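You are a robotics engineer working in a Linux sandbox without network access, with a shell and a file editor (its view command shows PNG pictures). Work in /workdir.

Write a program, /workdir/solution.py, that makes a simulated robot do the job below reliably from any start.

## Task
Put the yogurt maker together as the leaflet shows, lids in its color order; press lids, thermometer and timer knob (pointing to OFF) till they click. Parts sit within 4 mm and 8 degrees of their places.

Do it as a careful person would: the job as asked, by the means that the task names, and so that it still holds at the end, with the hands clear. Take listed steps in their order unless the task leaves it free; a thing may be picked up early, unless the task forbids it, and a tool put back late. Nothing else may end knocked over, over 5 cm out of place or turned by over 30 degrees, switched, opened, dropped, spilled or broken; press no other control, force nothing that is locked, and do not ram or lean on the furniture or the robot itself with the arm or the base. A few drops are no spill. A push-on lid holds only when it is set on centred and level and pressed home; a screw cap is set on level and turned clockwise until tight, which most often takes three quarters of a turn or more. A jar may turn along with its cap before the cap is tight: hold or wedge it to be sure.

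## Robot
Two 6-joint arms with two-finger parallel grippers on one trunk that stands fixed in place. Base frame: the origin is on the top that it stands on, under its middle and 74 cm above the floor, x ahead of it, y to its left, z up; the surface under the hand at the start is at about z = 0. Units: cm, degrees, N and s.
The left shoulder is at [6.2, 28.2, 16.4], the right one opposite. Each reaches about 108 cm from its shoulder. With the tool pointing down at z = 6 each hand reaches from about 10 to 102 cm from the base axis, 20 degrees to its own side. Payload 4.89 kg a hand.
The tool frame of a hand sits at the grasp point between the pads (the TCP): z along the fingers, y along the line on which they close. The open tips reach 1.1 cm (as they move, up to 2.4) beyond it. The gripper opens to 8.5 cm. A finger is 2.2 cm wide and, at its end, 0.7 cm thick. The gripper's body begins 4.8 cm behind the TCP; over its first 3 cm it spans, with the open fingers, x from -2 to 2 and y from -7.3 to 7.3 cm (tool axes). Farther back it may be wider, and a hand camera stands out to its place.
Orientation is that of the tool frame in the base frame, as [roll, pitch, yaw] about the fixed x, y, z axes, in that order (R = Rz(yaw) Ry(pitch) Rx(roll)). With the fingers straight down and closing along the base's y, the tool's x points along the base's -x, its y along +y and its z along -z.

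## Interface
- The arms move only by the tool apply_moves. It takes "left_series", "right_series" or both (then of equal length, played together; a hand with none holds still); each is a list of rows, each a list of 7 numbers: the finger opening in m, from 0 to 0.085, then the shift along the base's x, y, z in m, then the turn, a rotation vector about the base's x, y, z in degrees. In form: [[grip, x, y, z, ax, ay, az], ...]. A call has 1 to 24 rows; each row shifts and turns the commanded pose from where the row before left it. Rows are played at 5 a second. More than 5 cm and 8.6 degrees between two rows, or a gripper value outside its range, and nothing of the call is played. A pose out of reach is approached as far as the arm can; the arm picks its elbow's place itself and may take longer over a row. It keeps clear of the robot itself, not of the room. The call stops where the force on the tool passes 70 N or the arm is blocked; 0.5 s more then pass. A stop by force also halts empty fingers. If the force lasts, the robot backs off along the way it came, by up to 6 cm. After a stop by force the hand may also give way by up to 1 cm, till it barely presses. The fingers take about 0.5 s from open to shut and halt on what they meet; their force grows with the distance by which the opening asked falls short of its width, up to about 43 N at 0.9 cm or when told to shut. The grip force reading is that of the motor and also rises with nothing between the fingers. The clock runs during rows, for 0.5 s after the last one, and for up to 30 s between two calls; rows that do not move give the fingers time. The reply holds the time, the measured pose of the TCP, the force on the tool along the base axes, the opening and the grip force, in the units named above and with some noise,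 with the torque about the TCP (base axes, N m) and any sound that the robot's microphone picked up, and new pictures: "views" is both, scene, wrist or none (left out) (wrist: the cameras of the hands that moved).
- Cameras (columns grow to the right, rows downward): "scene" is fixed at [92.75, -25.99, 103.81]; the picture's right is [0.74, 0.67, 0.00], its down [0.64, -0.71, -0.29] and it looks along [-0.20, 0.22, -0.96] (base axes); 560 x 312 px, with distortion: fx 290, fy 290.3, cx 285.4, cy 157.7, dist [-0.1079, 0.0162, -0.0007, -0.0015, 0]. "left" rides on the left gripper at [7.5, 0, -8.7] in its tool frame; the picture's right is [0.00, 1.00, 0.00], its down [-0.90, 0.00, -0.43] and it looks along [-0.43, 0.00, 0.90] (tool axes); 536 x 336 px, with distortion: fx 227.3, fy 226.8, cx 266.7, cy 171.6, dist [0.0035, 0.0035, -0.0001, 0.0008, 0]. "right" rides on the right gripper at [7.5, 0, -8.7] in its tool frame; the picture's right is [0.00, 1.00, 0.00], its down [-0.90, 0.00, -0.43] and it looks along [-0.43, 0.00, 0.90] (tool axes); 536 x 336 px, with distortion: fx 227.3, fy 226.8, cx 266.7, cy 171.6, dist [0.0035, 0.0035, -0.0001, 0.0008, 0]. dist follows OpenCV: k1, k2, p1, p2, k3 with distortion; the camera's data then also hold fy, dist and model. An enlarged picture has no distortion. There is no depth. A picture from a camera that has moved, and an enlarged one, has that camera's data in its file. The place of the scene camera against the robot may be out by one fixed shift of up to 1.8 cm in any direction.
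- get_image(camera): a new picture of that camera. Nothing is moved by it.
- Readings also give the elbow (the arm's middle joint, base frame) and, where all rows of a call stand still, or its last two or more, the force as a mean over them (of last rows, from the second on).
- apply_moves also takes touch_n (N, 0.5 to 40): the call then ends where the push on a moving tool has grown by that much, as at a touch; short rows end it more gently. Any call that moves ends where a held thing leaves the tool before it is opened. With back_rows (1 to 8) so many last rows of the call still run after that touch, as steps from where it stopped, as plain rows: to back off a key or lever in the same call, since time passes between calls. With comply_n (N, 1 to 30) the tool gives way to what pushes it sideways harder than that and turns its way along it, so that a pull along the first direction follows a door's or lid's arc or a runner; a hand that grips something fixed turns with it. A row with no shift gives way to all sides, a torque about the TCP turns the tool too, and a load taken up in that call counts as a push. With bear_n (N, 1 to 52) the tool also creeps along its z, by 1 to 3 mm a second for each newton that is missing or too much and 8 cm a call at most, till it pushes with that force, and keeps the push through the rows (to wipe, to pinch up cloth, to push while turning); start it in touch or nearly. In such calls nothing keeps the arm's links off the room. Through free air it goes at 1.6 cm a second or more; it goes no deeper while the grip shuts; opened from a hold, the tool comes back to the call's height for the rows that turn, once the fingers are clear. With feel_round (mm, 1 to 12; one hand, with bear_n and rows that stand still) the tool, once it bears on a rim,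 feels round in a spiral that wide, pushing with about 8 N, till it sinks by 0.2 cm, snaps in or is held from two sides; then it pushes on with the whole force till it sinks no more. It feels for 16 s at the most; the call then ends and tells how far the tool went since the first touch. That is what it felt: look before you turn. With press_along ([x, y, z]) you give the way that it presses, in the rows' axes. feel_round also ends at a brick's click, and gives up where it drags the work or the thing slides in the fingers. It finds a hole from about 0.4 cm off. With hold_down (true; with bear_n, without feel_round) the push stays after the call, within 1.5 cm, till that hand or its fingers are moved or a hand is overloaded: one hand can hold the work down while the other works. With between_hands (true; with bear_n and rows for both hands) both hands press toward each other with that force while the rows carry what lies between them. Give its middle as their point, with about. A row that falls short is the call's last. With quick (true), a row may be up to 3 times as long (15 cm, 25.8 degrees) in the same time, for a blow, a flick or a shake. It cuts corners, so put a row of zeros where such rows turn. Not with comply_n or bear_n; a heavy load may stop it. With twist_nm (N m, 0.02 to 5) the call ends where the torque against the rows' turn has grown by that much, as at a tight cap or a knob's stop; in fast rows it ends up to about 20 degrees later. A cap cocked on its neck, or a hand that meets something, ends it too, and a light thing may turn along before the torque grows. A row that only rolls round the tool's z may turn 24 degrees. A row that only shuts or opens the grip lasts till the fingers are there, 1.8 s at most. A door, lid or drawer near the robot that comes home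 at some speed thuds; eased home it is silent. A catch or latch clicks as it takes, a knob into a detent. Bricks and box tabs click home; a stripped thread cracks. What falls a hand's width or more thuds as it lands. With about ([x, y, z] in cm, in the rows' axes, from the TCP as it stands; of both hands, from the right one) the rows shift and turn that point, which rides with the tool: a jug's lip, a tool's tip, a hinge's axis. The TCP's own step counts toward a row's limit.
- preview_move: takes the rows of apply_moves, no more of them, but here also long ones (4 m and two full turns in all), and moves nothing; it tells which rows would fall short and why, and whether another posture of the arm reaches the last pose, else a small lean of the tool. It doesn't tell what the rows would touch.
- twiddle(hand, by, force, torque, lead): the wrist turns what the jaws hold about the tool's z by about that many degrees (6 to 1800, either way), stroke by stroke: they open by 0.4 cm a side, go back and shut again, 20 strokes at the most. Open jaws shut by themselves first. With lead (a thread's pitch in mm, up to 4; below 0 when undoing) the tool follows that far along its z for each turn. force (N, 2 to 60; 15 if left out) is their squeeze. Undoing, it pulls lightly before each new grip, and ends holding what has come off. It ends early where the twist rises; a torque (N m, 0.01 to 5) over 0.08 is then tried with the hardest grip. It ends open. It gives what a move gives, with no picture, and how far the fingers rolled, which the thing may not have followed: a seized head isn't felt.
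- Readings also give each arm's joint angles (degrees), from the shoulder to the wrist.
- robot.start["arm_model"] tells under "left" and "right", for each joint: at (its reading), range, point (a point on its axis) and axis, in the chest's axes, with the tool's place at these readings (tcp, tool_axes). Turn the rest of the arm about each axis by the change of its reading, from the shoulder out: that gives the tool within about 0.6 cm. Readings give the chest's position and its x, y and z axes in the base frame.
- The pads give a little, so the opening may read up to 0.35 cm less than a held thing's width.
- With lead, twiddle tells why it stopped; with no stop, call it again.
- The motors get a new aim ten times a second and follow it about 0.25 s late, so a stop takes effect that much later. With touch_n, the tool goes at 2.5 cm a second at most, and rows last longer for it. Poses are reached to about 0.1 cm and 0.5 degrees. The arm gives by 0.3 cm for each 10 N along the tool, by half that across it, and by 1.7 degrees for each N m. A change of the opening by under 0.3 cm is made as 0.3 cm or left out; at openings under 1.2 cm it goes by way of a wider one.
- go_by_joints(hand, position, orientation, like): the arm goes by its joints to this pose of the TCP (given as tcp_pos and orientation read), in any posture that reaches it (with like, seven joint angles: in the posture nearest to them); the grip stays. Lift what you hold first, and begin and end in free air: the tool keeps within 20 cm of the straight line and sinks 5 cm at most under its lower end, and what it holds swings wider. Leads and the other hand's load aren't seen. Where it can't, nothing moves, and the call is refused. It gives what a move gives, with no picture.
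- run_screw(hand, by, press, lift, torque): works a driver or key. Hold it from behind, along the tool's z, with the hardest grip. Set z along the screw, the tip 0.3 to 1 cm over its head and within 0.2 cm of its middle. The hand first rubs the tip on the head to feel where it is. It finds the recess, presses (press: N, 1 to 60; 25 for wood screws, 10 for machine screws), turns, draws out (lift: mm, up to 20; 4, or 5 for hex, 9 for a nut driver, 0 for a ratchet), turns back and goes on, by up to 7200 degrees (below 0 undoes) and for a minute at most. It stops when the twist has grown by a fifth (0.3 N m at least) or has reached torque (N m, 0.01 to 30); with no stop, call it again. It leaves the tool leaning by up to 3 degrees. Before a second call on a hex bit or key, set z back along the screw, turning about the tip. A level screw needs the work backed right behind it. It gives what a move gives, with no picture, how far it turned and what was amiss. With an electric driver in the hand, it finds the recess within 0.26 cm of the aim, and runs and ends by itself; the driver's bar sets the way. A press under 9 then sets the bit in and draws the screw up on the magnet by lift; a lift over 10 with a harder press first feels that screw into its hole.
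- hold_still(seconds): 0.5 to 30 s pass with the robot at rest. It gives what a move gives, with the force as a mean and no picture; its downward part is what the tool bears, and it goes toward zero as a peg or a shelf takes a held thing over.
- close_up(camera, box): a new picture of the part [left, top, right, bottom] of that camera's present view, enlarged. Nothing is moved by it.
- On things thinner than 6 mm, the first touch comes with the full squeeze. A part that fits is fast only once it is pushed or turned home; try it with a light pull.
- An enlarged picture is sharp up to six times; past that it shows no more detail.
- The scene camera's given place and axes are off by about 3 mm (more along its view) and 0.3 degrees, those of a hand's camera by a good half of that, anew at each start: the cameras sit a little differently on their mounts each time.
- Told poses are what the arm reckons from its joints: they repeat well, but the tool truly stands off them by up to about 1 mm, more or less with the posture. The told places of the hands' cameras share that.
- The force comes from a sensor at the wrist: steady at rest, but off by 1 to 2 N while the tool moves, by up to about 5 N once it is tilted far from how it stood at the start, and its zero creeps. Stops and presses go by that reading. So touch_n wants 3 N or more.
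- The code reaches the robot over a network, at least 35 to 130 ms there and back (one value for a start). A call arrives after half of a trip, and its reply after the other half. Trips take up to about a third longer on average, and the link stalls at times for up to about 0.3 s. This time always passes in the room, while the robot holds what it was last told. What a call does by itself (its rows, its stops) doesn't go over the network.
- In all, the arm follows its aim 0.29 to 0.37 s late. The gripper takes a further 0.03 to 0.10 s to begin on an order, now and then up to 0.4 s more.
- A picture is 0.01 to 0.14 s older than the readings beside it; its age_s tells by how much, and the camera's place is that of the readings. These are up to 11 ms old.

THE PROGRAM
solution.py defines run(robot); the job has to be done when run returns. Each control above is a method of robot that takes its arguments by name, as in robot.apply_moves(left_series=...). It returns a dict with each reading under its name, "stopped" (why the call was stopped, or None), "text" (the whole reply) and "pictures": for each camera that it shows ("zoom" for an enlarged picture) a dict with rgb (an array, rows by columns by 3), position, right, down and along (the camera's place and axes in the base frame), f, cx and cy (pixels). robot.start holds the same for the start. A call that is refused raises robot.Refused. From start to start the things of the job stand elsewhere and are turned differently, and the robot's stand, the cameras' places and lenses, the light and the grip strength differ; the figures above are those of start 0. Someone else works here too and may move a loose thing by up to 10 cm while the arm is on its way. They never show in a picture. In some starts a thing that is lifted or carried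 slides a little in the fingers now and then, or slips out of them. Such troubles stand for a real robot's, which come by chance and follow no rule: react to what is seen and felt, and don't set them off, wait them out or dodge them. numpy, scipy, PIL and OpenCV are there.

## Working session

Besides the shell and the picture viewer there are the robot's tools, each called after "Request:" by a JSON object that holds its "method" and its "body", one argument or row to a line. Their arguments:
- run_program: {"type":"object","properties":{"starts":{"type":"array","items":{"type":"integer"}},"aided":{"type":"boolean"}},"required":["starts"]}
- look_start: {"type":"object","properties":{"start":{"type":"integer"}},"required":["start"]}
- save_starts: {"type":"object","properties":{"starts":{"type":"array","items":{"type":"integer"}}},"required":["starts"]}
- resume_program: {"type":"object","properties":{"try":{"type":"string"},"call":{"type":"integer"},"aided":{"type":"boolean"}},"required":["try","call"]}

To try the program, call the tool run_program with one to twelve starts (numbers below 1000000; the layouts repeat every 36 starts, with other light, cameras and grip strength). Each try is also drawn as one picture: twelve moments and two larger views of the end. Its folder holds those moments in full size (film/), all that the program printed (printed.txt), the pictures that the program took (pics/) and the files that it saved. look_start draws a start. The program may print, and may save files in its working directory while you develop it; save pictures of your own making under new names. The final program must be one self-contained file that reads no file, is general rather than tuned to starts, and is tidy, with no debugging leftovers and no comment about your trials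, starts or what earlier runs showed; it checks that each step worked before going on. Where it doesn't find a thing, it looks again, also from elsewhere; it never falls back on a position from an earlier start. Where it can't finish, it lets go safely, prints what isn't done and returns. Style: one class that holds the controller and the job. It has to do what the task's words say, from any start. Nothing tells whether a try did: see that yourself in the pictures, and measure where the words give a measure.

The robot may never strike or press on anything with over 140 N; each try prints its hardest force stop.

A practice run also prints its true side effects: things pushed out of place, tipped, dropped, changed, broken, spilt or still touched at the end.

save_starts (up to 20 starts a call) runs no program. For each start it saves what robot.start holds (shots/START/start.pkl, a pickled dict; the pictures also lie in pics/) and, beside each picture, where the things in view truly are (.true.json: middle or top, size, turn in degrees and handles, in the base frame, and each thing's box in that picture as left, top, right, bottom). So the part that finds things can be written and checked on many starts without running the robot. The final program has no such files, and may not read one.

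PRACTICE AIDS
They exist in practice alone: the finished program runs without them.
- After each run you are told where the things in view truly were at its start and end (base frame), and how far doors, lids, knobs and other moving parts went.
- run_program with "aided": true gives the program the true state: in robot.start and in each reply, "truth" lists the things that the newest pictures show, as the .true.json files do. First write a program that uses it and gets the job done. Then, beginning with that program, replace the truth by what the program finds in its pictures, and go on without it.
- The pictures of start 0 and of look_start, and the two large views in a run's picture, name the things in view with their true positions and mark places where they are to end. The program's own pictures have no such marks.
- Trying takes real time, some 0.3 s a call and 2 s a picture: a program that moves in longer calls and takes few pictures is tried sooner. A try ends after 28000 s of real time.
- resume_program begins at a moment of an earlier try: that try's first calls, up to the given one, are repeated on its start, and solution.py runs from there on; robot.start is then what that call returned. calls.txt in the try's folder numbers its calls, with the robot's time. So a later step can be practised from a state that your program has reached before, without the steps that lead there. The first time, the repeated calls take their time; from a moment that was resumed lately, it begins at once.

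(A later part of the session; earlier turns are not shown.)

```bash
cd /workdir; cat src/30_shapes.py src/40_sight.py
```

```text
    # ---------------------------------------------------------------- shapes

    @staticmethod
    def ring(radius, z, centre=(0, 0), count=40):
        """Points, tangents and outward directions of a level circle."""
        a = (np.arange(count) + 0.5) * 2 * np.pi / count
        out = np.stack([np.cos(a), np.sin(a), 0 * a], 1)
        return np.array([*centre, z]) + radius * out, np.cross(UP, out), out

    @staticmethod
    def line(start, end, out, spacing):
        start, end = np.array(start, float), np.array(end, float)
        length = np.linalg.norm(end - start)
        count = max(1, int(round(length / spacing)))
        points = start + np.outer((np.arange(count) + 0.5) / count, end - start)
        return points, np.tile((end - start) / length, (count, 1)), np.tile(out, (count, 1))

    def oblong(self, x0, x1, y0, y1, z, spacing, corner=0.2):
        sides = [self.line((x0 + corner, y, z), (x1 - corner, y, z), (0.0, s, 0.0), spacing)
                 for y, s in ((y0, -1), (y1, 1))]
        sides += [self.line((x, y0 + corner, z), (x, y1 - corner, z), (s, 0.0, 0.0), spacing)
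                  for x, s in ((x0, -1), (x1, 1))]
        return tuple(np.concatenate(a) for a in zip(*sides))

    @staticmethod
    def wall_shown(curve, eye):
        return np.einsum("ij,ij->i", curve[2], eye - curve[0]) > 0

    @staticmethod
    def only(curve, keep):
        return tuple(a[keep] for a in curve)

    def skirt(self, curve, eye, depth):
        """The outline of a wall that hangs from a curve: its foot where it faces the eye."""
        return curve[0] - np.outer(self.wall_shown(curve, eye) * depth, UP), curve[1], curve[2]

    def flanks(self, radius, z0, z1, eye, centre=(0, 0), spacing=0.25):
        """The two straight outlines of an upright cylinder."""
        d = eye[:2] - centre
        swing = np.arccos(min(1.0, radius / max(np.linalg.norm(d), 1e-6)))
        sides = []
        for a in np.arctan2(d[1], d[0]) + np.array([-swing, swing]):
            out = np.array([np.cos(a), np.sin(a), 0.0])
            foot = np.array([*centre, 0.0]) + radius * out
            sides.append(self.line(foot + z0 * UP, foot + z1 * UP, out, spacing))
        both = tuple(np.concatenate(a) for a in zip(*sides))
        return self.only(both, np.full(len(both[0]), np.linalg.norm(d) > 0.2 * abs(eye[2] - z1)))

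    def drum(self, radius, z0, z1, eye, centre=(0, 0), count=40, fillet=0.0, face=False):
        """The outline of an upright cylinder with rounded edges; with face, all of an end that is in view."""
        curves = [self.flanks(radius, z0 + fillet, z1 - fillet, eye, centre)]
        for z, sign in ((z0, -1), (z1, 1)):
            end, in_view = self.ring(radius - fillet, z - sign * fillet, centre, count), sign * (eye[2] - z) > 0
            points, tangents, outs = self.only(end, self.wall_shown(end, eye) != in_view)
            normals = np.cross(tangents, eye - points) * np.sign(eye[2] - z)
            curves.append((points + fillet * normals / np.linalg.norm(normals, axis=1, keepdims=True), tangents, outs))
            if face and in_view:
                edge = self.ring(radius - 0.3 * fillet, z - 0.3 * sign * fillet, centre, count)
                curves.append(self.only(edge, self.wall_shown(edge, eye)))
        return tuple(np.concatenate(a) for a in zip(*curves))

    def outline(self, kind, eye, fine=True):
        """The edges of a part as seen from an eye in its frame: points, tangents, outsides, tints."""
        if kind == "base":
            inner = self.oblong(-11.6, 11.6, -8.1, 8.1, RIM_Z, 0.8, 0.8)
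            curves = [(self.skirt(self.oblong(-11.99, 11.99, -8.49, 8.49, RIM_Z, 0.8, 0.4), eye, 0.7), "green"),
                      (self.skirt((inner[0], inner[1], -inner[2]), eye, 0.55), "green")]
            hidden = -8.5 - max(0.0, eye[1] + 8.5) * (RIM_Z - PANEL_Z) / (eye[2] - RIM_Z) - 0.2
            for (x0, y0, x1, y1), out, tint in PANEL_EDGES:
                edge = self.line((x0, y0, PANEL_Z - 0.02), (x1, y1, PANEL_Z - 0.02), (*out, 0.0), 0.45)
                curves.append((self.only(edge, edge[0][:, 1] < hidden), tint))
        elif kind == "shaft":
            curves = [(self.ring(PIN_R, SHAFT_H, count=24), "any")]
        elif kind == "rack":
            rims = [self.ring(HOLE_R, PLATE_H, hole, 28) for hole in HOLES]
            rims = [(p, t, -o) for p, t, o in rims] + [self.oblong(-10.6, 10.6, -7.1, 7.1, PLATE_H, 0.7)]
            curves = [(self.skirt(c, eye, PLATE_T), "any") for c in rims]
        elif kind == "knob":
            curves = [(self.drum(KNOB_R, 0, KNOB_H, eye, count=60, fillet=0.25), "dark"),
                      (self.oblong(0.075, 1.31, -0.156, 0.156, KNOB_H - 0.01, 0.06, 0.08), "light")]
        elif kind == "jar":
            points, tangents, outs = self.ring(MOUTH_R, JAR_H, count=50)
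            sideways = np.cross(tangents, eye - points)
            sideways /= np.linalg.norm(sideways, axis=1, keepdims=True)
            curves = [((points + side * LIP_R * sideways, tangents, side * sideways), "any") for side in (1, -1)]
            walls = (self.drum(JAR_R, 0, 5.2, eye, count=60, fillet=0.38),
                     self.drum(HOLLOW_R, BOTTOM_T, 5.2, eye, fillet=0.32))
            curves += [(self.only(wall, (wall[0][:, 2] < top) & fine), "any") for wall, top in zip(walls, (4.5, 2.0))]
        elif kind in LIDS:
            face = self.ring(LID_R - 0.074, LID_H + 0.03, count=60)
            curves = [(self.drum(LID_R, 0, LID_H, eye, count=60, fillet=0.05), LIDS[kind]),
                      (self.only(face, self.wall_shown(face, eye)), "light")]
        elif kind == "cover":
            curves = [(self.drum(HANDLE_R, COVER_H - 0.15, HANDLE_H, eye, fillet=0.2), "green"),
                      (self.drum(GROMMET_R, COVER_H, GROMMET_H, eye, (GROMMET_X, 0)), "dark")]
        elif kind == "holder":
            curves = [(self.flanks(HOLDER_R, 0.6, HOLDER_H - 0.3, eye), "dark"),
                      (self.ring(BORE_R, HOLDER_H, count=16), "dark"),
                      (self.ring(HOLDER_R, HOLDER_H, count=20), "any")]
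        elif kind == "grommet":
            curves = [(self.drum(GROMMET_R, COVER_H - GROMMET_H, 0, eye), "dark")]
        elif kind == "dial":
            tick = self.oblong(1.065, 1.38, -0.045, 0.045, 0.0, 0.08, 0.02)
            curves = [(tuple(a @ turn("z", angle).T for a in tick), "dark") for angle in np.arange(-45, 226, 22.5)]
            curves.append((self.ring(0.16, 0.074, count=16), "dark"))
        else:
            stem = self.flanks(STEM_R, -HEAD_H - STEM_L + 0.3, -HEAD_H - 0.1, eye, spacing=0.2)
            if eye[2] > -HEAD_H:
                behind = (-HEAD_H - stem[0][:, 2]) / (eye[2] - stem[0][:, 2]) * np.linalg.norm(eye[:2])
                stem = self.only(stem, behind > HEAD_R + 0.2)
            curves = [(self.drum(HEAD_R, -HEAD_H, 0, eye, fillet=0.1, face=True), "any"), (stem, "any")]
        points, tangents, outs = (np.concatenate([c[k] for c, _ in curves]) for k in range(3))
        return points, tangents, outs, np.concatenate([np.full(len(c[0]), t, object) for c, t in curves])

    def patches(self, kind, lying):
        """Places on a part that show (+1) or lack (-1) a colour, in groups of equal weight."""
        def disc(radius, z, centre=(0, 0)):
            return np.concatenate([self.ring(radius * k, z, centre, n)[0] for k, n in ((0.35, 3), (0.75, 8))])

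        def round_(radius, z, centre=(0, 0)):
            return self.ring(radius, z, centre, 12)[0]

        if kind == "base":
            groups = [(self.oblong(-11.8, 11.8, -8.3, 8.3, RIM_Z, 2.5)[0], "green", 1),
                      (self.oblong(-10.6, 10.6, -7.1, 7.1, RIM_Z, 4)[0], "green", -1),
                      (self.line((3, -11.6, PANEL_Z), (11, -11.6, PANEL_Z), UP, 1.5)[0], "green", 1)]
            return groups + [(self.line((a, -11.65, PANEL_Z), (b, -11.65, PANEL_Z), UP, 0.9)[0], colour, 1)
                             for colour, (a, b) in LABELS.items()]
        if kind == "rack":
            plate = [(x, y, PLATE_H) for x in (-10, -3.6, 3.6, 10) for y in (-6.4, -3.9, 3.9, 6.4)]
            plate += [(x, 0, PLATE_H) for x in (-9.5, -7.2, 0, 7.2, 9.5)]
            holes = np.concatenate([self.ring(1.7, PLATE_H, hole, 4)[0] for hole in HOLES])
            return [(np.array(plate), "hole", -1), (holes, "hole", 1)]
        if kind == "knob":
            return [(disc(KNOB_R, KNOB_H), "dark", 1), (round_(KNOB_R + 1.0, KNOB_H), "dark", -1),
                    (self.line((0.3, 0, KNOB_H), (1.3, 0, KNOB_H), UP, 0.25)[0], "line", 1)]
        if kind == "jar" and lying:
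            inside = [(0, y, z) for y in (-1.5, -0.5, 0.5, 1.5) for z in (0.8, 2.4, 4.0, 5.6)]
            beside = [(0, y, z) for y in (-3.4, 3.4) for z in (0.5, 2.0, 3.5, 5.0, 6.5)]
            beyond = [(0, y, z) for y in (-1.5, 0, 1.5) for z in (-2.0, JAR_H + 2.0)]
            return [(inside, "glass", 1), (beside + beyond, "glass", -1)]
        if kind == "jar":
            return [(self.ring(MOUTH_R, JAR_H, count=28)[0], "line", 1),
                    (self.ring(MOUTH_R, JAR_H, count=20)[0], "line", 1), (round_(1.4, JAR_H), "line", -1)]
        if kind in LIDS:
            return [(disc(LID_R, LID_H), LIDS[kind], 1), (round_(LID_R - 0.35, LID_H), LIDS[kind], 1),
                    (round_(LID_R + 0.9, LID_H), LIDS[kind], -1)]
        if kind == "cover":
            return [(disc(HANDLE_R, HANDLE_H), "green", 1), (round_(HANDLE_R + 1.6, HANDLE_H), "green", -1),
                    (self.ring(0.62, GROMMET_H, (GROMMET_X, 0), 8)[0], "dark", 1),
                    (round_(GROMMET_R + 0.8, GROMMET_H, (GROMMET_X, 0)), "dark", -1)]
        if kind == "holder":
            return [(self.ring(0.08, HOLDER_H, count=3)[0], "spot", 1), (round_(0.56, HOLDER_H), "spot", -1)]
        return [(np.concatenate([self.ring(0.9, -HEAD_H / 2, count=6)[0], [-2 * UP]]), "busy", 1)]

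    # ---------------------------------------------------------------- seeing

    def make_view(self, hand, picture, tool, gap):
        """A picture with its camera, the tool's pose and a mask of what the fingers leave free."""
        axes = np.stack([picture["right"], picture["down"], picture["along"]], 1)
        view = SimpleNamespace(
            hand=hand, rgb=np.asarray(picture["rgb"], np.float32), tool=tool, gap=gap,
            told=frame(picture["position"], Rotation.from_matrix(axes).as_matrix()),
            focal=np.array([picture["f"], picture.get("fy", picture["f"])]),
            centre=np.array([picture["cx"], picture["cy"]]), dist=picture.get("dist"))
        view.pose = view.told @ self.mount[hand]
        view.free = np.zeros(view.rgb.shape[:2], np.uint8)
        view.free[2:-2, 2:-2] = 1
        tip, half = tip_reach(gap), gap / 2
        for side in (-1, 1):
            for x, y0, y1, z0, z1 in ((1.2, half - 0.1, half + 0.85, tip - 4, tip + 0.1),
                                      (1.0, half, half + 1.35, tip - 4, tip - 0.8),
                                      (1.8, half - 0.1, half + 3.4, -5.2, tip - 3.9), (1.8, 0, 8, -7, -5)):
                self.hide(view, carry(tool, [(a, side * b, c) for a in (-x, x) for b in (y0, y1) for c in (z0, z1)]))
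        return view

    def hide(self, view, points):
        """Marks the picture as not to be trusted within the hull of some points."""
        pixels = np.clip(self.project(view, points), -4000, 4000).astype(np.int32)
        cv2.fillConvexPoly(view.free, cv2.convexHull(pixels), 0)

    @staticmethod
    def project(view, points, pose=None):
        pose = view.pose if pose is None else pose
        local = (points - pose[:3, 3]) @ pose[:3, :3]
        flat = local[..., :2] / np.maximum(local[..., 2:], 0.5)
        if view.dist is not None:
            k1, k2, p1, p2 = view.dist[:4]
            x, y = np.clip(flat[..., 0], -3, 3), np.clip(flat[..., 1], -3, 3)
            r2 = x * x + y * y
            gain = 1 + k1 * r2 + k2 * r2 * r2
            flat = np.stack([x * gain + 2 * p1 * x * y + p2 * (r2 + 2 * x * x),
                             y * gain + 2 * p2 * x * y + p1 * (r2 + 2 * y * y)], -1)
        return flat * view.focal + view.centre

    @staticmethod
    def sample(image, pixels):
        pixels = np.asarray(pixels, np.float32)
        flat = pixels.reshape(len(pixels), -1, 2)
        values = cv2.remap(image, flat[..., 0], flat[..., 1], cv2.INTER_LINEAR, borderMode=cv2.BORDER_REPLICATE)
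        return values.reshape(pixels.shape[:-1] + image.shape[2:])

    def plan_view(self, view, place, xs, ys):
        """The picture laid out on the x-y plane of a pose, and where it can be trusted."""
        points = carry(place, np.stack([*np.meshgrid(xs, ys), np.zeros((len(ys), len(xs)))], -1))
        pixels = self.project(view, points)
        ratio = view.focal[0] * (xs[1] - xs[0]) / abs((view.pose[:3, 3] - place[:3, 3]) @ place[:3, 2])
        rgb = cv2.GaussianBlur(view.rgb, (0, 0), 0.4 * ratio) if ratio > 1.5 else view.rgb
        return self.sample(rgb, pixels), self.sample(view.free, pixels).astype(np.float32)

    @staticmethod
    def cue(name, rgb, cell):
        """How much each cell of a plan view shows a colour or a kind of mark, from 0 to 1."""
        log = np.log(cv2.GaussianBlur(rgb, (0, 0), 0.6) + 8)
        a, b, level = log[..., 0] - log[..., 1], log[..., 2] - log[..., 1], log.mean(2)
        if name == "green":
            return ramp(-a - b, 0.06, 0.13) * ramp(b - a, -0.3, -0.18)
        if name == "red":
            return ramp(a + b, 0.06, 0.18) * ramp(a, 0.1, 0.2)
        if name == "blue":
            return ramp(b - a, 0.13, 0.24)
        if name == "yellow":
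            return ramp(a - b, 0.15, 0.28) * ramp(-0.5 * b - a, -0.02, 0.04)
        if name == "busy":
            return ramp(np.sqrt(np.abs(cv2.cornerMinEigenVal(level, int(1.6 / cell)))), 0.0, 0.055)
        if name == "glass":
            grey = np.clip(60 * level - 90, 0, 255).astype(np.uint8)
            return ramp(level - (cv2.medianBlur(grey, 2 * int(5.5 / cell) + 1) / np.float32(60) + 1.5), 0.02, 0.12)
        if name in ("cos", "sin"):
            gx, gy = cv2.Sobel(log, -1, 1, 0) / 8, cv2.Sobel(log, -1, 0, 1) / 8
            power = (gx * gx + gy * gy).mean(2) + 0.018 ** 2
            field = (gx * gx - gy * gy if name == "cos" else 2 * gx * gy).mean(2) / power
            return cv2.GaussianBlur(field, (0, 0), 0.7)
        width, operation, low, high = {"line": (0.8, cv2.MORPH_TOPHAT, 0.04, 0.16),
                                       "spot": (1.0, cv2.MORPH_BLACKHAT, 0.15, 0.5),
                                       "hole": (6.5, cv2.MORPH_BLACKHAT, 0.1, 0.3),
                                       "dark": (4.6, cv2.MORPH_BLACKHAT, 0.25, 0.55)}[name]
        size = 2 * int(round(width / cell / 2)) + 1
        kernel = cv2.getStructuringElement(cv2.MORPH_ELLIPSE if size < 15 else cv2.MORPH_RECT, (size, size))
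        return ramp(cv2.morphologyEx(level, operation, kernel), low, high)

    def search(self, views, kind, stances, centre, reach, count=1, spacing=2.0):
        """The best matches of a part about a centre, as (score, pose); stances give height and rotation."""
        cell, rim = (0.25, 20) if kind in ("base", "rack") else (0.125, 9 if kind in ("cover", "jar") else 6)
        inner, pad = int(reach / cell), int(rim / cell)
        size, steps = 2 * inner + 1, np.arange(-inner - pad, inner + pad + 1) * cell
        plans, layers = {}, {}

        def layer(k, level, name):
            if (k, level) not in plans:
                plans[k, level] = self.plan_view(views[k], frame((*centre[:2], level * 0.2)), steps, steps)
            if (k, level, name) not in layers:
                rgb, free = plans[k, level]
                values = self.cue(name, rgb, cell)
                if name in ("cos", "sin"):
                    layers[k, level, name] = values * cv2.erode(free, np.ones((5, 5)))
                else:
                    layers[k, level, name] = (2 * values - 1) * free
            return layers[k, level, name]

        def add(total, k, point, name, weight):
            column, row = np.round(point[:2] / cell).astype(int) + pad
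            window = layer(k, int(round(point[2] / 0.2)), name)[row:row + size, column:column + size]
            total += np.float32(weight) * window

        best, which = np.full((size, size), -9, np.float32), np.zeros((size, size), int)
        for index, stance in enumerate(stances):
            total, groups = np.zeros((size, size), np.float32), self.patches(kind, tipped(stance))
            for k, view in enumerate(views):
                for points, name, sign in groups:
                    for point in carry(stance, points):
                        add(total, k, point, name, sign / len(points))
                eye = view.pose[:3, 3] - (*centre[:2], 0)
                points, tangents = self.outline(kind, carry(inverse(stance), eye), fine=tipped(stance))[:2]
                pick = np.linspace(0, len(points) - 1, 40 if cell < 0.2 else 70).astype(int)
                for point, tangent in zip(carry(stance, points[pick]), tangents[pick] @ stance[:3, :3].T):
                    flat = tangent[:2] - tangent[2] * (eye - point)[:2] / (eye - point)[2]
                    angle = 2 * np.arctan2(flat[1], flat[0])
                    add(total, k, point, "cos", -np.cos(angle) / len(pick))
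                    add(total, k, point, "sin", -np.sin(angle) / len(pick))
            total /= len(views) * (len(groups) + 1)
            which[total > best] = index
            best = np.maximum(best, total)
        found = []
        for _ in range(count):
            row, column = np.unravel_index(np.argmax(best), best.shape)
            shift = (centre[0] + (column - inner) * cell, centre[1] + (row - inner) * cell, 0)
            found.append((float(best[row, column]), frame(shift) @ stances[which[row, column]]))
            cv2.circle(best, (int(column), int(row)), int(spacing / cell), -9, -1)
        return found

    def trace(self, view, kind, pose, reach):
        """Looks for the part's edges in a picture, within a reach (cm) of where a pose puts them."""
        points, tangents, outs, tints = self.outline(kind, carry(inverse(pose), view.pose[:3, 3]))
        pixels = self.project(view, carry(pose, points))
        along = self.project(view, carry(pose, points + 0.01 * tangents)) - pixels
        outward = self.project(view, carry(pose, points + 0.01 * outs)) - pixels
        along /= np.linalg.norm(along, axis=1, keepdims=True) + 1e-9
        across = along[:, ::-1] * (1, -1)
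        across *= np.where(np.sum(across * outward, 1, keepdims=True) < 0, -1, 1)
        scale = view.focal[0] / np.linalg.norm(carry(pose, points.mean(0)) - view.pose[:3, 3])
        span = max(reach * scale, 1.5)
        offsets = np.arange(-int(2 * span + 6), int(2 * span + 6) + 1) * 0.5
        grid = (pixels[:, None, None] + offsets[None, :, None, None] * across[:, None, None]
                + np.array([-1.2, 0, 1.2])[None, None, :, None] * along[:, None, None])
        profiles = self.sample(view.rgb, grid).mean(2)
        free = cv2.erode(self.sample(view.free, grid[:, :, 1]), np.ones((1, 5))) > 0
        if kind in LIDS:
            coloured = tints == LIDS[kind]
            profiles[coloured] *= 130 / (profiles[coloured].mean(2, keepdims=True) + 15)
        slope = -2 * gaussian_filter1d(profiles, 1.8, 1, order=1)
        response = np.where((tints == "any")[:, None], np.sqrt(np.mean(slope ** 2, 2)),
                            np.einsum("nsc,nc->ns", slope, np.array([TINT[t] for t in tints], np.float32)))
        response = np.maximum(response, 0)
        peak = np.zeros_like(free)
        peak[:, 1:-1] = (response[:, 1:-1] > response[:, :-2]) & (response[:, 1:-1] >= response[:, 2:])
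        peak &= free & (np.abs(offsets) <= span)
        merit = np.sqrt(response) * peak * np.exp(-0.7 * (offsets / span) ** 2)
        rows, k = np.arange(len(points)), np.clip(np.argmax(merit, 1), 1, len(offsets) - 2)
        before, top, after = (response[rows, k + d] for d in (-1, 0, 1))
        offset = offsets[k] + 0.25 * (after - before) / np.maximum(2 * top - before - after, 1e-6)
        seen = free[:, np.abs(offsets) <= 1].all(1)
        trust = ramp(top, 1.0, 3.5) * (merit[rows, k] > 0) * seen
        offset = np.where(trust > 0, offset, 0)
        return SimpleNamespace(points=points, pixels=pixels, across=across, offset=offset, trust=trust, seen=seen,
                               scale=scale, support=peak * ramp(response, 0.7, 12.0) ** 0.5)

    def vote(self, views, kind, pose, freedom, axes):
        """The pose, within some freedom of a given one, whose edges find the most support in some pictures."""
        points = self.outline(kind, carry(inverse(pose), views[0].pose[:3, 3]))[0]
        size = np.linalg.norm(points - points.mean(0), axis=1).max()
        loose = np.array(freedom) > 0
        trials = np.random.default_rng(0).uniform(-1, 1, (min(20000, 300 * 3 ** loose.sum()), 6)).astype(np.float32)
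        for share in (1.0, 0.3):
            limit, pivot = share * np.array(freedom), carry(pose, points.mean(0))
            probes = [nudged(pose, 0.1 * step, axes, pivot) for step in np.diag(limit)]
            score = -0.01 * share * len(views) * (trials ** 2 @ loose)
            for view in views:
                t = self.trace(view, kind, pose, np.linalg.norm(limit[:3]) + size * np.radians(limit[3:].max()))
                moved = np.array([self.project(view, carry(probe, t.points)) for probe in probes])
                slopes = np.sum((moved - t.pixels) * t.across, 2).astype(np.float32) / 0.1
                blur = max(1.5, 2.4 * np.mean(np.linalg.norm(slopes, axis=0)) / len(trials) ** (1 / loose.sum()))
                support = np.minimum(gaussian_filter1d(t.support, blur, 1) * blur * 2.5, 1)
                width = support.shape[1]
                columns = np.clip(np.rint(2 * trials @ slopes).astype(int) + width // 2, 0, width - 1)
                score += support[np.arange(len(support)), columns].mean(1)
            pose = nudged(pose, limit * trials[np.argmax(score)], axes, pivot)
        return pose

    def refine(self, views, kind, start, freedom, axes=np.eye(3), mount=False):
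        """Fits a part's pose to its edges in some pictures, and on request the camera's mount too.

        freedom limits the shift along and the turn about each of the axes. The result holds the
        pose, the share of the outline that is in view and the share of that which was found.
        """
        spread = np.array([*freedom, *[0.17 * mount] * 6], float)
        loose = spread > 0
        if not mount:
            start = self.vote(views, kind, start, freedom, axes)
        pivot = carry(start, self.outline(kind, carry(inverse(start), views[0].pose[:3, 3]))[0].mean(0))

        def unpack(x):
            full = np.zeros(12)
            full[loose] = x * spread[loose]
            return nudged(start, full[:6], axes, pivot), nudged(np.eye(4), full[6:], np.eye(3), np.zeros(3))

        def misfit(x):
            pose, camera = unpack(x)
            errors = []
            for view, t in zip(views, traces):
                pixels = self.project(view, carry(pose, t.points), view.told @ camera if mount else None)
                error = (np.sum((pixels - t.pixels) * t.across, 1) - t.offset) / (0.25 * reach * t.scale + 0.15)
                errors.append(t.trust * np.sign(error) * np.sqrt(np.log1p(error * error)))
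            return np.concatenate(errors + [0.5 * x])

        x = np.zeros(loose.sum())
        for reach in (0.8, 0.8, 0.5, 0.5, 0.3, 0.15, 0.1, 0) if mount else (0.09, 0.09, 0):
            pose, camera = unpack(x)
            if mount:
                for view in views:
                    view.pose = view.told @ camera
            traces = [self.trace(view, kind, pose, reach or 0.1) for view in views]
            if reach:
                x = least_squares(misfit, x, method="lm", xtol=1e-4, ftol=1e-5, max_nfev=300).x
        seen = np.concatenate([t.seen for t in traces])
        hits = np.concatenate([t.trust * (np.abs(t.offset) < max(1.0, 0.05 * t.scale)) for t in traces])
        return SimpleNamespace(pose=pose, mount=camera, seen=seen.mean(), match=hits.sum() / max(seen.sum(), 1))
```

```bash
cd /workdir; cat src/45_find.py
```

```text
    def look(self, at=None, span=0.0):
        """A picture of the working hand's camera, if wanted enlarged to a span (cm) about a point."""
        hand, lens, zoom = self.hand, self.lens[self.hand], 1.0
        if at is not None:
            camera = self.tool() @ inverse(lens.tool) @ lens.told
            size = np.array(lens.free.shape[::-1], float)
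            zoom = min(size[1] * np.linalg.norm(at - camera[:3, 3]) / (span * lens.focal[1]), 4.0)
        if zoom > 1.15:
            half = size / (2 * zoom)
            middle = np.clip(self.project(lens, np.asarray(at), camera), half, size - half)
            box = np.round([*(middle - half), *(middle + half)]).astype(int).tolist()
            picture = self.robot.close_up(camera=hand, box=box)["pictures"]["zoom"]
        else:
            picture = self.robot.get_image(camera=hand)["pictures"][hand]
        return self.make_view(hand, picture, self.tool(), self.gap())

    def close_look(self, kind, pose):
        down, span = {"thermometer": (1.5, 9), "jar": (2, 10), "knob": (0, 5)}.get(kind, (0, 7.5))
        return self.look(carry(pose, (0, 0, GRASP[kind][3] - down)), 30 if kind in LARGE else span)

    def look_round(self, point, span):
        """Pictures of a point from three sides, with the hand above it."""
        views = []
        for yaw in (-110, 0, 110):
            self.travel(self.above(frame(point + 14 * UP, downward(yaw))))
            views.append(self.look(point, span))
        return views

    # ---------------------------------------------------------------- finding

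    @staticmethod
    def stances(kind, z=TRAY_Z):
        """The ways in which a part may stand on a surface; the thermometer stands in its holder."""
        span, step = {"base": (360, 3), "rack": (180, 3), "cover": (360, 2.5), "knob": (360, 12)}.get(kind, (1, 1))
        z += (HOLDER_H + HEAD_H - 0.1) * (kind == "thermometer")
        return [frame((0, 0, z), yaw=yaw) for yaw in np.arange(0, span, step)]

    def tumbles(self, kind):
        """The ways in which a part may stand or lie on its tray."""
        rests = {"thermometer": ((90, HEAD_R), (68, 2.05), (145, 0.5), (180, 0.0)), "jar": ((90, JAR_R),)}
        return self.stances(kind) + [
            frame((0, 0, TRAY_Z + height), turn("z", yaw) @ turn("y", lean))
            for lean, height in rests.get(kind, ()) for yaw in np.arange(0, 360, {145: 15, 180: 360}.get(lean, 7.5))]

    def by_needle(self, view, pose):
        """A thermometer's pose, turned about its stem as the red needle in a picture tells."""
        rings = np.stack([self.ring(radius, 0.05, count=120)[0] for radius in (0.45, 0.6, 0.75)])
        rgb = self.sample(view.rgb, self.project(view, carry(pose, rings))) + 8
        redness = gaussian_filter1d(np.log(rgb[..., 0] / rgb[..., 1]).mean(0), 1.5, mode="wrap")
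        return pose @ frame(yaw=3 * (np.argmax(redness) + 0.5) - NEEDLE_AT)

    def examine(self, views, kind, guess, reach=0.5, rise=0.0):
        """Fits a resting part near a guess, up to a reach (cm) off it and a rise above or below it."""
        if tipped(guess):
            axes = turn("z", heading(guess[:3, 2]))
            return self.refine(views, kind, guess, (reach, reach, rise, 0, 12 * rise, 8), axes)
        if kind == "thermometer":
            fit = self.refine(views, kind, guess, (reach, reach, rise, 0, 0, 0))
            for spin in (13, 8):
                fit = self.refine(views, "dial", self.by_needle(views[0], fit.pose), (reach, reach, rise, 0, 0, spin))
            return fit
        lean = 25 * rise * (kind not in LARGE)
        return self.refine(views, kind, guess, (reach, reach, rise, lean, lean, SPIN.get(kind, 0)))

    def explain(self, views, kind, guess):
        """Fits a part near a guess; as one that rests on something else only where that fits clearly better."""
        level = self.examine(views, kind, guess)
        raised = self.examine(views, kind, level.pose, 1.2, 0.8)
        return raised if raised.match > level.match + 0.1 else level

    @staticmethod
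    def fits(kind, fit):
        return fit.match > (FAINT if kind == "jar" and tipped(fit.pose) else MATCH)

    def measure(self, view, kind, guess, reach=0.5):
        """The pose of a part that rests near a guess."""
        fit = self.examine([view], kind, guess, reach)
        self.need(self.fits(kind, fit) and fit.seen > 0.1, f"the {kind} is not where it was")
        return fit.pose

    def find_base(self):
        """Finds the base, and on its known shape how each hand's camera sits on its mount."""
        for shift in (0, 8, -8):
            views = []
            for self.hand in ("left", "right"):
                self.travel(frame((52 + shift, (30 - abs(shift)) * SIDE[self.hand], 36), downward(0)))
                views.append(self.look())
            score, self.base.pose = self.search(views, "base", self.stances("base", 0.0), (57, 0), 24)[0]
            if score > 0.3 and all(self.calibrate(far) for far in views):
                return
        raise RuntimeError("the base is not in sight")

    def calibrate(self, far):
        self.use(far.hand)
        near = []
        for yaw in (0, 110, -110):
            self.travel(frame((*self.base.pose[:2, 3], 21), downward(yaw)))
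            near.append(self.look())
        start = self.search(near, "base", self.stances("base", 0.0), self.base.pose[:2, 3], 11)[0][1]
        fit = self.refine(near + [far], "base", start, (1, 1, 0, 0, 0, 3), mount=True)
        self.base.pose, self.mount[far.hand] = fit.pose, fit.mount
        return fit.match > 0.7

    def check_base(self, yaw=0.0):
        """Measures the base anew from above, by its cover once that is on; what is fitted has moved along."""
        mark = next((part for part in self.fitted if part.kind == "cover"), self.base)
        self.travel(self.above(frame(mark.pose[:3, 3] + 18 * UP, downward(yaw))))
        view, kind, place = self.look(), mark.kind, mark.pose[:3, 3]
        guesses = mark.pose, self.search([view], kind, self.stances(kind, place[2]), place, 12)[0][1]
        best = max((self.examine([view], kind, guess) for guess in guesses), key=lambda fit: fit.match)
        self.need(best.match > MATCH, f"the {kind} is not where it was")
        change = best.pose @ inverse(mark.pose)
        for thing in (self.base, *self.fitted):
            thing.pose = change @ thing.pose

    def survey(self):
        """Lists the parts that lie loose on the working hand's side of the base, each time from other places."""
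        hand = self.hand
        centre = self.base.pose[:2, 3] + (4, 30 * SIDE[hand])
        views, (ahead, aside, swing) = [], next(self.vantages[hand])
        for way in (-1, 1):
            self.travel(frame((centre[0] + ahead, centre[1] - aside * way, 32), downward(90 * way + swing)))
            self.fingers(8.5)
            views.append(self.look())
            for thing in (self.base, *self.fitted):
                self.hide(views[-1], carry(thing.pose, self.hull(thing.kind)))
        placed = [part for part in self.loose if part.hand == hand and apart(part.pose, self.base.pose) < 14]
        self.loose = [part for part in self.loose if part.hand != hand]

        def missing(kind):
            return STOCK[hand][kind] - sum(part.kind == kind for part in self.loose + self.fitted)

        def note(part):
            self.loose.append(part)
            for view in views:
                self.hide(view, carry(part.pose, self.hull(part.kind)))

        for kind in STOCK[hand]:
            if kind != "thermometer":
                for score, pose in self.search(views, kind, self.stances(kind), centre, 22, missing(kind)):
                    if score > (0.35 if kind == "holder" else 0.6):
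                        note(SimpleNamespace(kind=kind, pose=pose, hand=hand))
        for part in placed:
            if missing(part.kind) and self.sight(part):
                note(part)
        for kind in STOCK[hand]:
            if missing(kind) and kind != "holder":
                poses = [pose for _, pose in self.search(views, kind, self.tumbles(kind), centre, 22, 8, 5.0)]
                if kind != "thermometer":
                    fits = sorted((self.explain(views, kind, pose) for pose in poses), key=lambda fit: -fit.match)
                    poses = [fit.pose for fit in fits if fit.match > FAINT]
                for part in (SimpleNamespace(kind=kind, pose=pose, hand=hand) for pose in poses[:4]):
                    if missing(kind) and self.sight(part):
                        note(part)
        if hand == "right" and missing("jar") and any(part.kind == "rack" for part in self.fitted):
            self.search_base()

    def search_base(self):
        """Looks for a jar that has fallen on the base; those in the rack count as loose, as it may have hit them."""
        self.loose += [part for part in self.fitted if part.kind == "jar"]
        self.fitted = [part for part in self.fitted if part.kind != "jar"]

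    def sight(self, part, yaw=0.0):
        """Measures a loose part from above, in doubt from three sides; tells whether it is there."""
        kind, guess, fit = part.kind, part.pose, None
        reach = 10 if kind in LARGE else 3.5
        if kind != "thermometer" and tilt(guess) < 3:
            top = carry(guess, GRASP[kind][3] * UP)
            self.travel(self.above(frame(top + (14 if kind in LARGE else 9) * UP, downward(yaw))))
            views = [self.look(top, 30 if kind in LARGE else 14)]
            fit = self.examine(views, kind, self.search(views, kind, self.stances(kind, guess[2, 3]), top, reach)[0][1])
            guess = fit.pose if fit.match > MATCH else guess
        if fit is None or fit.match < SURE:
            middle = self.middle(kind, guess)
            views = self.look_round(middle - UP, 30 if kind in LARGE else 18)
            stances = self.tumbles(kind) + [frame(guess[2, 3] * UP, guess[:3, :3])]
            guesses = [pose for score, pose in self.search(views, kind, stances, middle, max(reach, 6), 6, 1.0)
                       if score > 0.33 and self.vacant(part, pose)]
            fits = [self.explain(views, kind, pose) for pose in guesses[:4]]
            fit = max(fits, key=lambda fit: fit.match, default=None)
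        if fit is None or not self.fits(kind, fit) or not self.vacant(part, fit.pose):
            return False
        part.pose = fit.pose
        return True

    # ---------------------------------------------------------------- room

    def bulk(self, kind):
        """Points on the upper edges of a part."""
        if kind == "base":
            curves = [self.oblong(-12, 12, -8.5, 8.5, RIM_Z, 0.5), self.oblong(-11.6, 11.6, -8.1, 8.1, RIM_Z, 0.5)]
        elif kind == "rack":
            curves = [self.oblong(-10.6, 10.6, -7.1, 7.1, PLATE_H, 0.5)]
            curves += [self.ring(0.7, POST_H, (x, 0), 8) for x in (-3.6, 3.6)]
        elif kind == "cover":
            curves = [self.oblong(-11.4, 11.4, -7.9, 7.9, COVER_H, 0.5), self.ring(HANDLE_R, HANDLE_H)]
        elif kind == "thermometer":
            curves = [self.ring(HEAD_R, 0), self.ring(HEAD_R, -HEAD_H), self.line(-UP, -5.2 * UP, UP, 0.4)]
        elif kind == "jar":
            curves = [self.ring(JAR_R, z) for z in np.linspace(0, JAR_H, 6)]
        else:
            curves = [self.ring(*{"knob": (KNOB_R, KNOB_H), "holder": (HOLDER_R, HOLDER_H)}.get(kind, (LID_R, LID_H)))]
        return np.concatenate([curve[0] for curve in curves])

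    def hull(self, kind):
        """Points that enclose a part."""
        top = self.oblong(-12, 12, -12.8, 8.5, RIM_Z, 0.5)[0] if kind == "base" else self.bulk(kind)
        return top if kind in TIPPED else np.concatenate([top, top * (1.03, 1.03, 0)])

    def middle(self, kind, pose):
        return carry(pose, self.hull(kind).mean(0))

    def over_base(self, kind, pose):
        x, y, _ = self.middle(kind, inverse(self.base.pose) @ pose)
        return abs(x) < 13 and -13.5 < y < 9.5

    def vacant(self, part, pose):
        """Whether a part can have a pose: not where another of its kind is, nor lying within the base."""
        kind, middle = part.kind, self.middle(part.kind, pose)
        twins = (other.pose for other in self.loose + self.fitted if other.kind == kind and other is not part)
        return (all(np.linalg.norm(self.middle(kind, twin) - middle) > 3 for twin in twins)
                and not (tipped(pose) and self.over_base(kind, pose) and middle[2] < LEDGE_Z))

    def obstacles(self, but=None):
        things = [thing for thing in [self.base] + self.loose + self.fitted if thing is not but]
        return np.concatenate([carry(thing.pose, self.bulk(thing.kind)) for thing in things] + self.snags)

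    @staticmethod
    def clearance(tool, opening, points):
        """The least distance of the gripper from some points, on its way to a pose along its own axis."""
        x, y, z = carry(inverse(tool), points).T
        half, tip = opening / 2, tip_reach(opening - 1.3)
        boxes = ((-1.1, 1.1, half + 0.8, tip), (-1.1, 1.1, half + 1.3, tip - 1), (-2, 2, half + 3.2, tip - 4),
                 (-2, 2, 7.3, -4.8), (-4.2, 4.2, 4.2, -7.8), (3, 10.5, 3, -6.5))
        least = 9.0
        for x0, x1, side, front in boxes:
            outside = np.stack([np.maximum(x0 - x, x - x1), np.abs(y) - side, z - front])
            least = min(least, np.min(np.linalg.norm(np.maximum(outside, 0), axis=0) + np.minimum(outside.max(0), 0)))
        return float(least)

    def merit(self, tool, opening, points):
        """How good a tool pose is: room counts most, then an easy wrist."""
        room = min(self.clearance(tool, opening, points), carry(tool, (10.5, 0, -6.5))[2] - 1.5)
        return min(room, 0.3) * 4 + min(room, 1.2) - abs(self.yaw(tool)) / 400 - self.strain(tool)
```

```bash
cd /workdir; cat src/50_job.py
```

```text
    # ---------------------------------------------------------------- taking

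    @staticmethod
    def grasp_pose(kind, pose, yaw):
        """The tool's pose on a part that stands upright or nearly so."""
        width, _, tips, _ = GRASP[kind]
        askew = Rotation.from_rotvec(np.cross(UP, pose[:3, 2])).as_matrix()
        return frame(carry(pose, (0, 0, tips + tip_reach(width))), askew @ downward(yaw))

    def plan(self, part, seat):
        """The hand's yaws for taking an upright part and for setting it on its seat."""
        kind, points = part.kind, self.obstacles(part)

        def taking(yaw):
            return self.merit(self.grasp_pose(kind, part.pose, yaw), GRASP[kind][1], points)

        def setting(yaw):
            tool = self.grasp_pose(kind, seat, yaw)
            stretch = apart(tool @ frame((-LOOKOUT, 0, 0)), frame((*ARM_AXIS * (1, SIDE[self.hand]), 0))) - 84
            return self.merit(tool, GRASP[kind][1] - 0.5, points) - 0.3 * max(0.0, stretch)

        if kind in ROUND:
            yaws = np.arange(-150.0, 151, 5)
            return max(yaws, key=taking), max(yaws, key=setting)
        own, wanted = heading(part.pose[:3, 0]), heading(seat[:3, 0])
        across = {"rack": (0, 180), "knob": (75, 105, 255, 285), "cover": (180,)}.get(kind, np.arange(0, 360, 10))
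        pairs = [(wrap(own + a), wrap(wanted + a + flip)) for a in across for flip in (0, 180 * (kind == "rack"))]
        return max(pairs, key=lambda pair: taking(pair[0]) + setting(pair[1]))

    def take(self, part, tool, width, opening, depth):
        """Closes in on a part along the tool's axis from a depth away and grips it."""
        kind, before = part.kind, part.pose
        self.grip[self.hand] = opening
        self.travel(backed(tool, depth))
        part.pose = self.measure(self.close_look(kind, before), kind, before)
        tool = frame(part.pose[:3, 3] - before[:3, 3]) @ tool
        self.settle(backed(tool, depth))
        if self.feel(tool) > 0.25:
            tips = [(0, side * (opening / 2 + 0.4), tip_reach(opening)) for side in (-1, 1)]
            self.snags.append(carry(self.tool(), tips))
            raise RuntimeError(f"the fingers met something at the {kind}")
        self.fingers(width - 1.0)
        self.need(abs(self.gap() - width) < min(0.4, 0.7 * width), f"the {kind} is not between the pads")
        fit = self.examine([self.close_look(kind, part.pose)], kind, part.pose)
        if fit.seen > (0.3 if tipped(part.pose) else 0.15):
            self.need(self.fits(kind, fit), f"the {kind} is held askew")
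            part.pose = fit.pose
        self.load = SimpleNamespace(
            part=part, origin=part.pose, held=inverse(self.tool()) @ part.pose, width=self.gap(), opening=opening,
            shape="dial" if kind == "thermometer" and not tipped(part.pose) else kind)

    def pick(self, part, yaw):
        """Takes an upright part from above."""
        width, opening, tips, top = GRASP[part.kind]
        self.take(part, self.grasp_pose(part.kind, part.pose, yaw), width, opening, top - tips + 1.0)

    def check_load(self):
        """Measures the held part in the fingers anew, as it may have slid."""
        load, tool = self.load, self.tool()
        kind, pose = load.part.kind, tool @ load.held
        view, spin = self.close_look(kind, pose), SPIN.get(kind, 0) * (load.shape != "thermometer")
        fit = self.refine([view], load.shape, pose, (0.3, 0.15, 0, 0, 0, spin), tool[:3, :3])
        if fit.match < 0.75 or apart(fit.pose, pose) > 0.1:
            for lean, margin in ((0, 0.05), (8, 0.12)):
                slid = self.refine([view], load.shape, pose, (0.6, 0.15, 1.0, 0, lean, spin), tool[:3, :3])
                fit = slid if slid.match > fit.match + margin else fit
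        if fit.seen > 0.15:
            self.need(fit.match > MATCH, f"the {kind} has slid in the fingers")
            load.held = inverse(tool) @ fit.pose

    # ---------------------------------------------------------------- setting down

    def aim(self, seat, rotation, any_turn=False):
        """The tool's pose, near a rotation, that puts the held part on a seat."""
        kind, held = self.load.part.kind, self.load.held
        wanted = seat[:3, :3].T @ rotation @ held[:3, :3]
        spin = heading((wanted[0, 0] + wanted[1, 1], wanted[1, 0] - wanted[0, 1]))
        if not any_turn and kind not in ROUND:
            spin = 180 * round(spin / 180) * (kind == "rack")
        return seat @ frame(yaw=spin) @ inverse(held)

    def let_go(self):
        load, self.load = self.load, None
        load.part.pose = self.tool() @ load.held
        self.fingers(load.opening - 0.5)

    def leave_on(self, seat):
        """Lets the held part go on a seat and draws the hand back."""
        part = self.load.part
        self.let_go()
        part.pose = frame((*seat[:2, 3], part.pose[2, 3]), seat[:3, :3])
        self.go(backed(self.tool(), 6))

    def put_back(self):
        """Lowers the held part where it was taken till it bears, and lets it go."""
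        part, origin = self.load.part, self.load.origin
        taken = origin @ inverse(self.load.held)
        if apart(self.tool(), taken) > 0.5:
            self.go(self.above(self.tool()), self.above(taken))
        self.sink(taken[2, 3])
        self.let_go()
        part.pose = origin

    def press(self, part):
        """Presses on a part's top with the shut finger tips, ever harder, till it clicks."""
        pad = frame(carry(part.pose, (0, 0, GRASP[part.kind][3])) + tip_reach(0) * UP, downward(self.yaw(self.tool())))
        self.fingers(0)
        self.go(lifted(pad, 1.2))
        self.settle(lifted(pad, 1.2))
        rest = self.force()
        short = self.feel(lifted(pad, -0.8), pace=0.2)
        self.need(short > 0.1 or self.force() - rest > 2, f"the {part.kind} is not under the finger tips")
        for _ in range(22):
            if self.snapped or self.force() - rest > 50 or self.play([[0, 0, -0.1, 0, 0, 0]] * 2):
                break
        part.pose = lifted(part.pose, self.tool()[2, 3] - pad[2, 3])
        self.play([[0, 0, 0.4, 0, 0, 0]] * 8)
        self.need(self.snapped, f"the {part.kind} did not click")

    def find_seat(self, host, place):
        """Measures the part that the held one goes onto, past the held one; gives the seat."""
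        kind = self.load.part.kind
        view = self.close_look("jar", host.pose) if host.kind == "jar" else self.look()
        self.hide(view, carry(view.tool @ self.load.held, self.hull(kind)))
        host.pose = self.measure(view, host.kind, host.pose)
        if kind not in SOCKET:
            return host.pose @ place
        socket, depth = SOCKET[kind]
        mouth = lifted(host.pose @ place, -depth)
        return lifted(self.measure(self.look(mouth[:3, 3], 7), socket, mouth, 0.3), depth)

    def sink(self, level, floor=TRAY_Z):
        """Lowers the tool till it bears, hardly past a level and clear of a floor; gives its height over the level."""
        tool = self.tool()
        tips = carry(tool, [(x, 0, tip_reach(self.gap())) for x in (-1.1, 1.1)])[:, 2].min()
        self.feel(lifted(tool, max(level - 0.6 - tool[2, 3], floor + 0.12 - tips)))
        return self.tool()[2, 3] - level

    def enter(self, host, place, rotation):
        """Carries the held part to its seat and lowers it till it bears; gives the seat."""
        kind, leant = self.load.part.kind, rotation[2, 2] > -0.9
        entry, slack, floor = ENTRY[kind], SLACK.get(kind, 0.5), PANEL_Z if kind == "knob" else WELL_Z
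        self.go(lifted(self.tool(), 2.5), pace=0.7)
        for _ in range(3):
            seat = host.pose @ place
            lookout = lifted(self.aim(seat, rotation, leant), entry + 4)
            if kind not in LARGE and not leant:
                lookout[:2, 3] -= LOOKOUT * downward(self.yaw(lookout))[:2, 0]
            self.travel(self.above(lookout))
            self.check_load()
            if kind not in LARGE:
                seat = self.find_seat(host, place)
            brink = lifted(self.aim(seat, rotation, leant), entry + 0.7)
            self.go(self.above(brink))
            self.load.part.pose = seat
            if self.feel(brink, 5.0, 0.45) > 0.3:
                continue
            self.check_load()
            goal = self.aim(seat, rotation, leant)
            self.settle(lifted(goal, entry + 0.7))
            left = self.sink(goal[2, 3], floor)
            if slack < left < entry + 0.4:
                self.play([STILL] * 3, bear_n=8, feel_round=3, press_along=[0, 0, -1])
                left = self.sink(goal[2, 3], floor)
            if left < slack:
                return seat
        raise RuntimeError(f"the {kind} does not go onto its seat")

    def set_down(self, spot, goal):
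        """Sets the held part on a free spot, which a tool pose puts it on."""
        part = self.load.part
        self.go(lifted(self.tool(), 2.5), pace=0.7)
        self.travel(lifted(goal, 1.5))
        self.sink(goal[2, 3])
        self.let_go()
        part.pose = spot
        self.go(backed(self.tool(), 5))
        self.need(self.sight(part), f"the {part.kind} is not where it was set down")

    def free_knob(self, knob, yaw):
        """Where the fingers have no room at a yaw, takes the knob by other lobes and sets it in the empty well."""
        points = self.obstacles(knob)

        def room(angle):
            return self.merit(self.grasp_pose("knob", knob.pose, angle), GRASP["knob"][1], points)

        best = max(yaw + np.arange(0, 360, 30), key=room)
        if room(yaw) < -0.5 and room(best) > room(yaw) + 1:
            self.pick(knob, best)
            spot = frame(carry(self.base.pose, WELL_Z * UP), yaw=heading(knob.pose[:3, 0]))
            self.set_down(spot, spot @ inverse(self.load.held))

    def lay_out(self, part, spot):
        """Takes a tipped part from above and lays it on a spot."""
        part.pose = unrolled(part.pose)
        points, move = self.obstacles(part), spot @ inverse(part.pose)
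        along, lean = heading(part.pose[:3, 2]), (tilt(part.pose) - 90) / 2
        ways = [(frame(carry(part.pose, (0, 0, z)) - (tip_reach(width) - 0.6) * turned[:, 2], turned), width)
                for z, width in TIPPED[part.kind][1] if lean < 10 or not -HEAD_H < z < 0
                for turned in (leaning(along, lean), leaning(along + 180, -lean))]
        tool, width = max(ways, key=lambda way: way[1] / 10 + sum(
            self.merit(pose, way[1] + 1.2, points) for pose in (way[0], move @ way[0])))
        self.take(part, tool, width, width + 1.2, 4.5)
        self.set_down(spot, spot @ inverse(self.load.held))

    def stand_up(self, part, host, place):
        """Takes a tipped part with a leaning hand; stands a jar on its tray, the thermometer in the grommet."""
        points, emptied = self.obstacles(part), self.emptied[self.hand]
        radius, ((z, width), *_) = TIPPED[part.kind]
        free = max([np.mean(emptied, 0), *emptied], key=lambda xy: (
            min(7.0, np.linalg.norm(points[:, :2] - xy, axis=1).min())
            + min(1.0, self.clearance(frame((*xy, 3.0), leaning(90, 45)), 6.5, points))))
        spot = frame((*free, TRAY_Z + radius), turn("z", 90) @ turn("y", 90)) @ frame(-z * UP)
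        if apart(part.pose, spot) > 3 or abs(heading(part.pose[:3, 2]) - 90) > 30 or abs(tilt(part.pose) - 90) > 10:
            self.lay_out(part, spot)
        turned = leaning(heading(part.pose[:3, 2]), 45)
        middle = carry(part.pose, z * UP) + 0.15 * UP
        tool = frame(middle - (tip_reach(width) - 1.1) * turned[:, 2], turned)
        self.take(part, tool, width, width + 1.6, radius + 2.3)
        if part.kind == "jar":
            seat, yaws = frame((*free, TRAY_Z)), (30, 45, 60)
        else:
            seat, yaws = lifted(host.pose @ place, 1.5), np.arange(-150, 151, 30)
        rotation = max((leaning(yaw, -45) for yaw in yaws),
                       key=lambda r: self.merit(self.aim(seat, r, True), width + 1.6, points) + r[1, 0])
        if part.kind == "jar":
            self.set_down(seat, self.aim(seat, rotation))
        else:
            self.leave_on(self.enter(host, place, rotation))
            self.need(self.sight(part), "the thermometer is not in the grommet")
        self.need(not tipped(part.pose), f"the {part.kind} does not stand")

    # ---------------------------------------------------------------- the job

    @staticmethod
    def sits(part, seat):
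        """Whether a part is on a seat, or as near to it as it gets unpressed."""
        spin = abs(wrap(heading(part.pose[:3, 0]) - heading(seat[:3, 0])))
        spin = 0 if part.kind in ROUND else min(spin, 180 - spin) if part.kind == "rack" else spin
        play = 0.6 if part.kind in ("thermometer", *LIDS) else 0.35
        return (apart(part.pose, seat) < play and tilt(part.pose) < 5 and spin < 4
                and abs(part.pose[2, 3] - seat[2, 3]) < max(0.5, SLACK.get(part.kind, 0)))

    def put(self, part, host, place):
        """Sets a loose part on its seat. The grommet holds a stem fast, so the thermometer is only turned in it."""
        kind, seat = part.kind, host.pose @ place
        if kind != "thermometer" and part.pose[2, 3] < 1:
            self.emptied[self.hand].append(part.pose[:2, 3])
        if tipped(part.pose):
            self.stand_up(part, host, place)
        if kind == "knob":
            self.free_knob(part, self.plan(part, seat)[0])
        taking, setting = self.plan(part, seat)
        self.pick(part, taking)
        self.snapped = False
        if kind == "thermometer" and apart(part.pose, seat) < 1.0:
            seat = frame(part.pose[:3, 3], seat[:3, :3])
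            goal = self.aim(seat, downward(setting))
            self.go(goal)
            self.settle(goal)
        else:
            seat = self.enter(host, place, downward(setting))
        self.leave_on(seat)
        part.pose = self.measure(self.close_look(kind, part.pose), kind, part.pose)
        self.need(self.sits(part, host.pose @ place), f"the {kind} is not on its seat")

    def choose(self, kind):
        """The next loose part of a kind: the topmost on the base, else the nearest upright one, else a tipped one."""
        parts = [part for part in self.loose if part.kind == kind]
        self.need(parts, f"no {kind} is in sight")
        return min(parts, key=lambda part: (-self.middle(kind, part.pose)[2] * self.over_base(kind, part.pose),
                                            tipped(part.pose), apart(part.pose, self.base.pose)))

    def fit(self, kind, host, *places):
        """Fits a part to the first vacant one of some places on its host, and presses it home if it clicks."""
        self.use("right" if kind in STOCK["right"] else "left")
        self.snapped, self.snags = False, []
        for attempt in range(7):
            try:
                if attempt or not any(part.kind == kind for part in self.loose):
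                    self.survey()
                part = self.choose(kind)
                place = max(places, key=lambda place: self.vacant(part, host.pose @ place))
                self.grip[self.hand] = GRASP[kind][1]
                yaws = (0, 0) if tipped(part.pose) else self.plan(part, host.pose @ place)
                if kind in LARGE or attempt > 1:
                    self.check_base(yaws[1])
                self.need(self.sight(part, yaws[0]), f"the {kind} is not where it was")
                if not any(self.sits(part, host.pose @ seat) for seat in places):
                    self.put(part, host, place)
                if kind in SNAPS and not self.snapped:
                    self.press(part)
                self.loose = [other for other in self.loose if other is not part]
                self.fitted.append(part)
                return part
            except (RuntimeError, self.robot.Refused) as trouble:
                print("Trying again:", trouble)
                self.withdraw()
        raise RuntimeError("gave up on the " + kind)

    def fill(self, rack):
        """Fills the rack from its far side, so that no jar is carried over another; gives the jars."""
        holes = sorted((frame((*hole, 0)) for hole in HOLES), key=lambda hole: (rack.pose @ hole)[:2, 3] @ (0.15, -1))
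        for _ in range(4 * len(holes)):
            self.fit("jar", rack, *holes)
            jars = [part for part in self.fitted if part.kind == "jar"]
            if len(jars) == len(holes):
                return jars
        raise RuntimeError("the jars do not stay in the rack")

    def withdraw(self):
        """Sets down what is held, opens the fingers and rises."""
        try:
            if self.load:
                self.put_back()
        except RuntimeError:
            if self.load:
                self.sink(tip_reach(0) + TRAY_Z + 1.0)
                self.let_go()
        self.fingers(max(self.grip[self.hand], self.gap() + 1.0))
        self.play(self.steps(self.tool(), backed(self.tool(), 4), 1.5))

    def assemble(self):
        self.find_base()
        base = self.base
        self.fit("knob", base, frame((*SHAFT, PANEL_Z), yaw=180))
        rack = self.fit("rack", base, frame((0, 0, WELL_Z)))
        jars = sorted(self.fill(rack), key=lambda jar: jar.pose[:3, 3] @ base.pose[:3, 0])
        for jar, lid in zip(jars, [lid for lid in LIDS for _ in range(2)]):
            self.fit(lid, jar, frame((0, 0, JAR_H - LID_SINK)))
        cover = self.fit("cover", base, frame((0, 0, LEDGE_Z)))
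        self.fit("thermometer", cover, frame((GROMMET_X, 0, GROMMET_H + HEAD_H)))

    def run(self):
        try:
            self.assemble()
        except (RuntimeError, self.robot.Refused) as trouble:
            wanted = [kind for stock in STOCK.values() for kind, count in stock.items() for _ in range(count)]
            for kind in ["holder"] + [part.kind for part in self.fitted]:
                wanted.remove(kind)
            print(f"Not finished: {trouble}. Not fitted: {', '.join(wanted)}.")
        for self.hand in (self.hand, OTHER[self.hand]):
            try:
                self.travel(frame((55, 28 * SIDE[self.hand], 36), downward(0)))
            except (RuntimeError, self.robot.Refused) as trouble:
                print(f"The {self.hand} hand stays where it is: {trouble}.")


def run(robot):
    YogurtMakerJob(robot).run()
```

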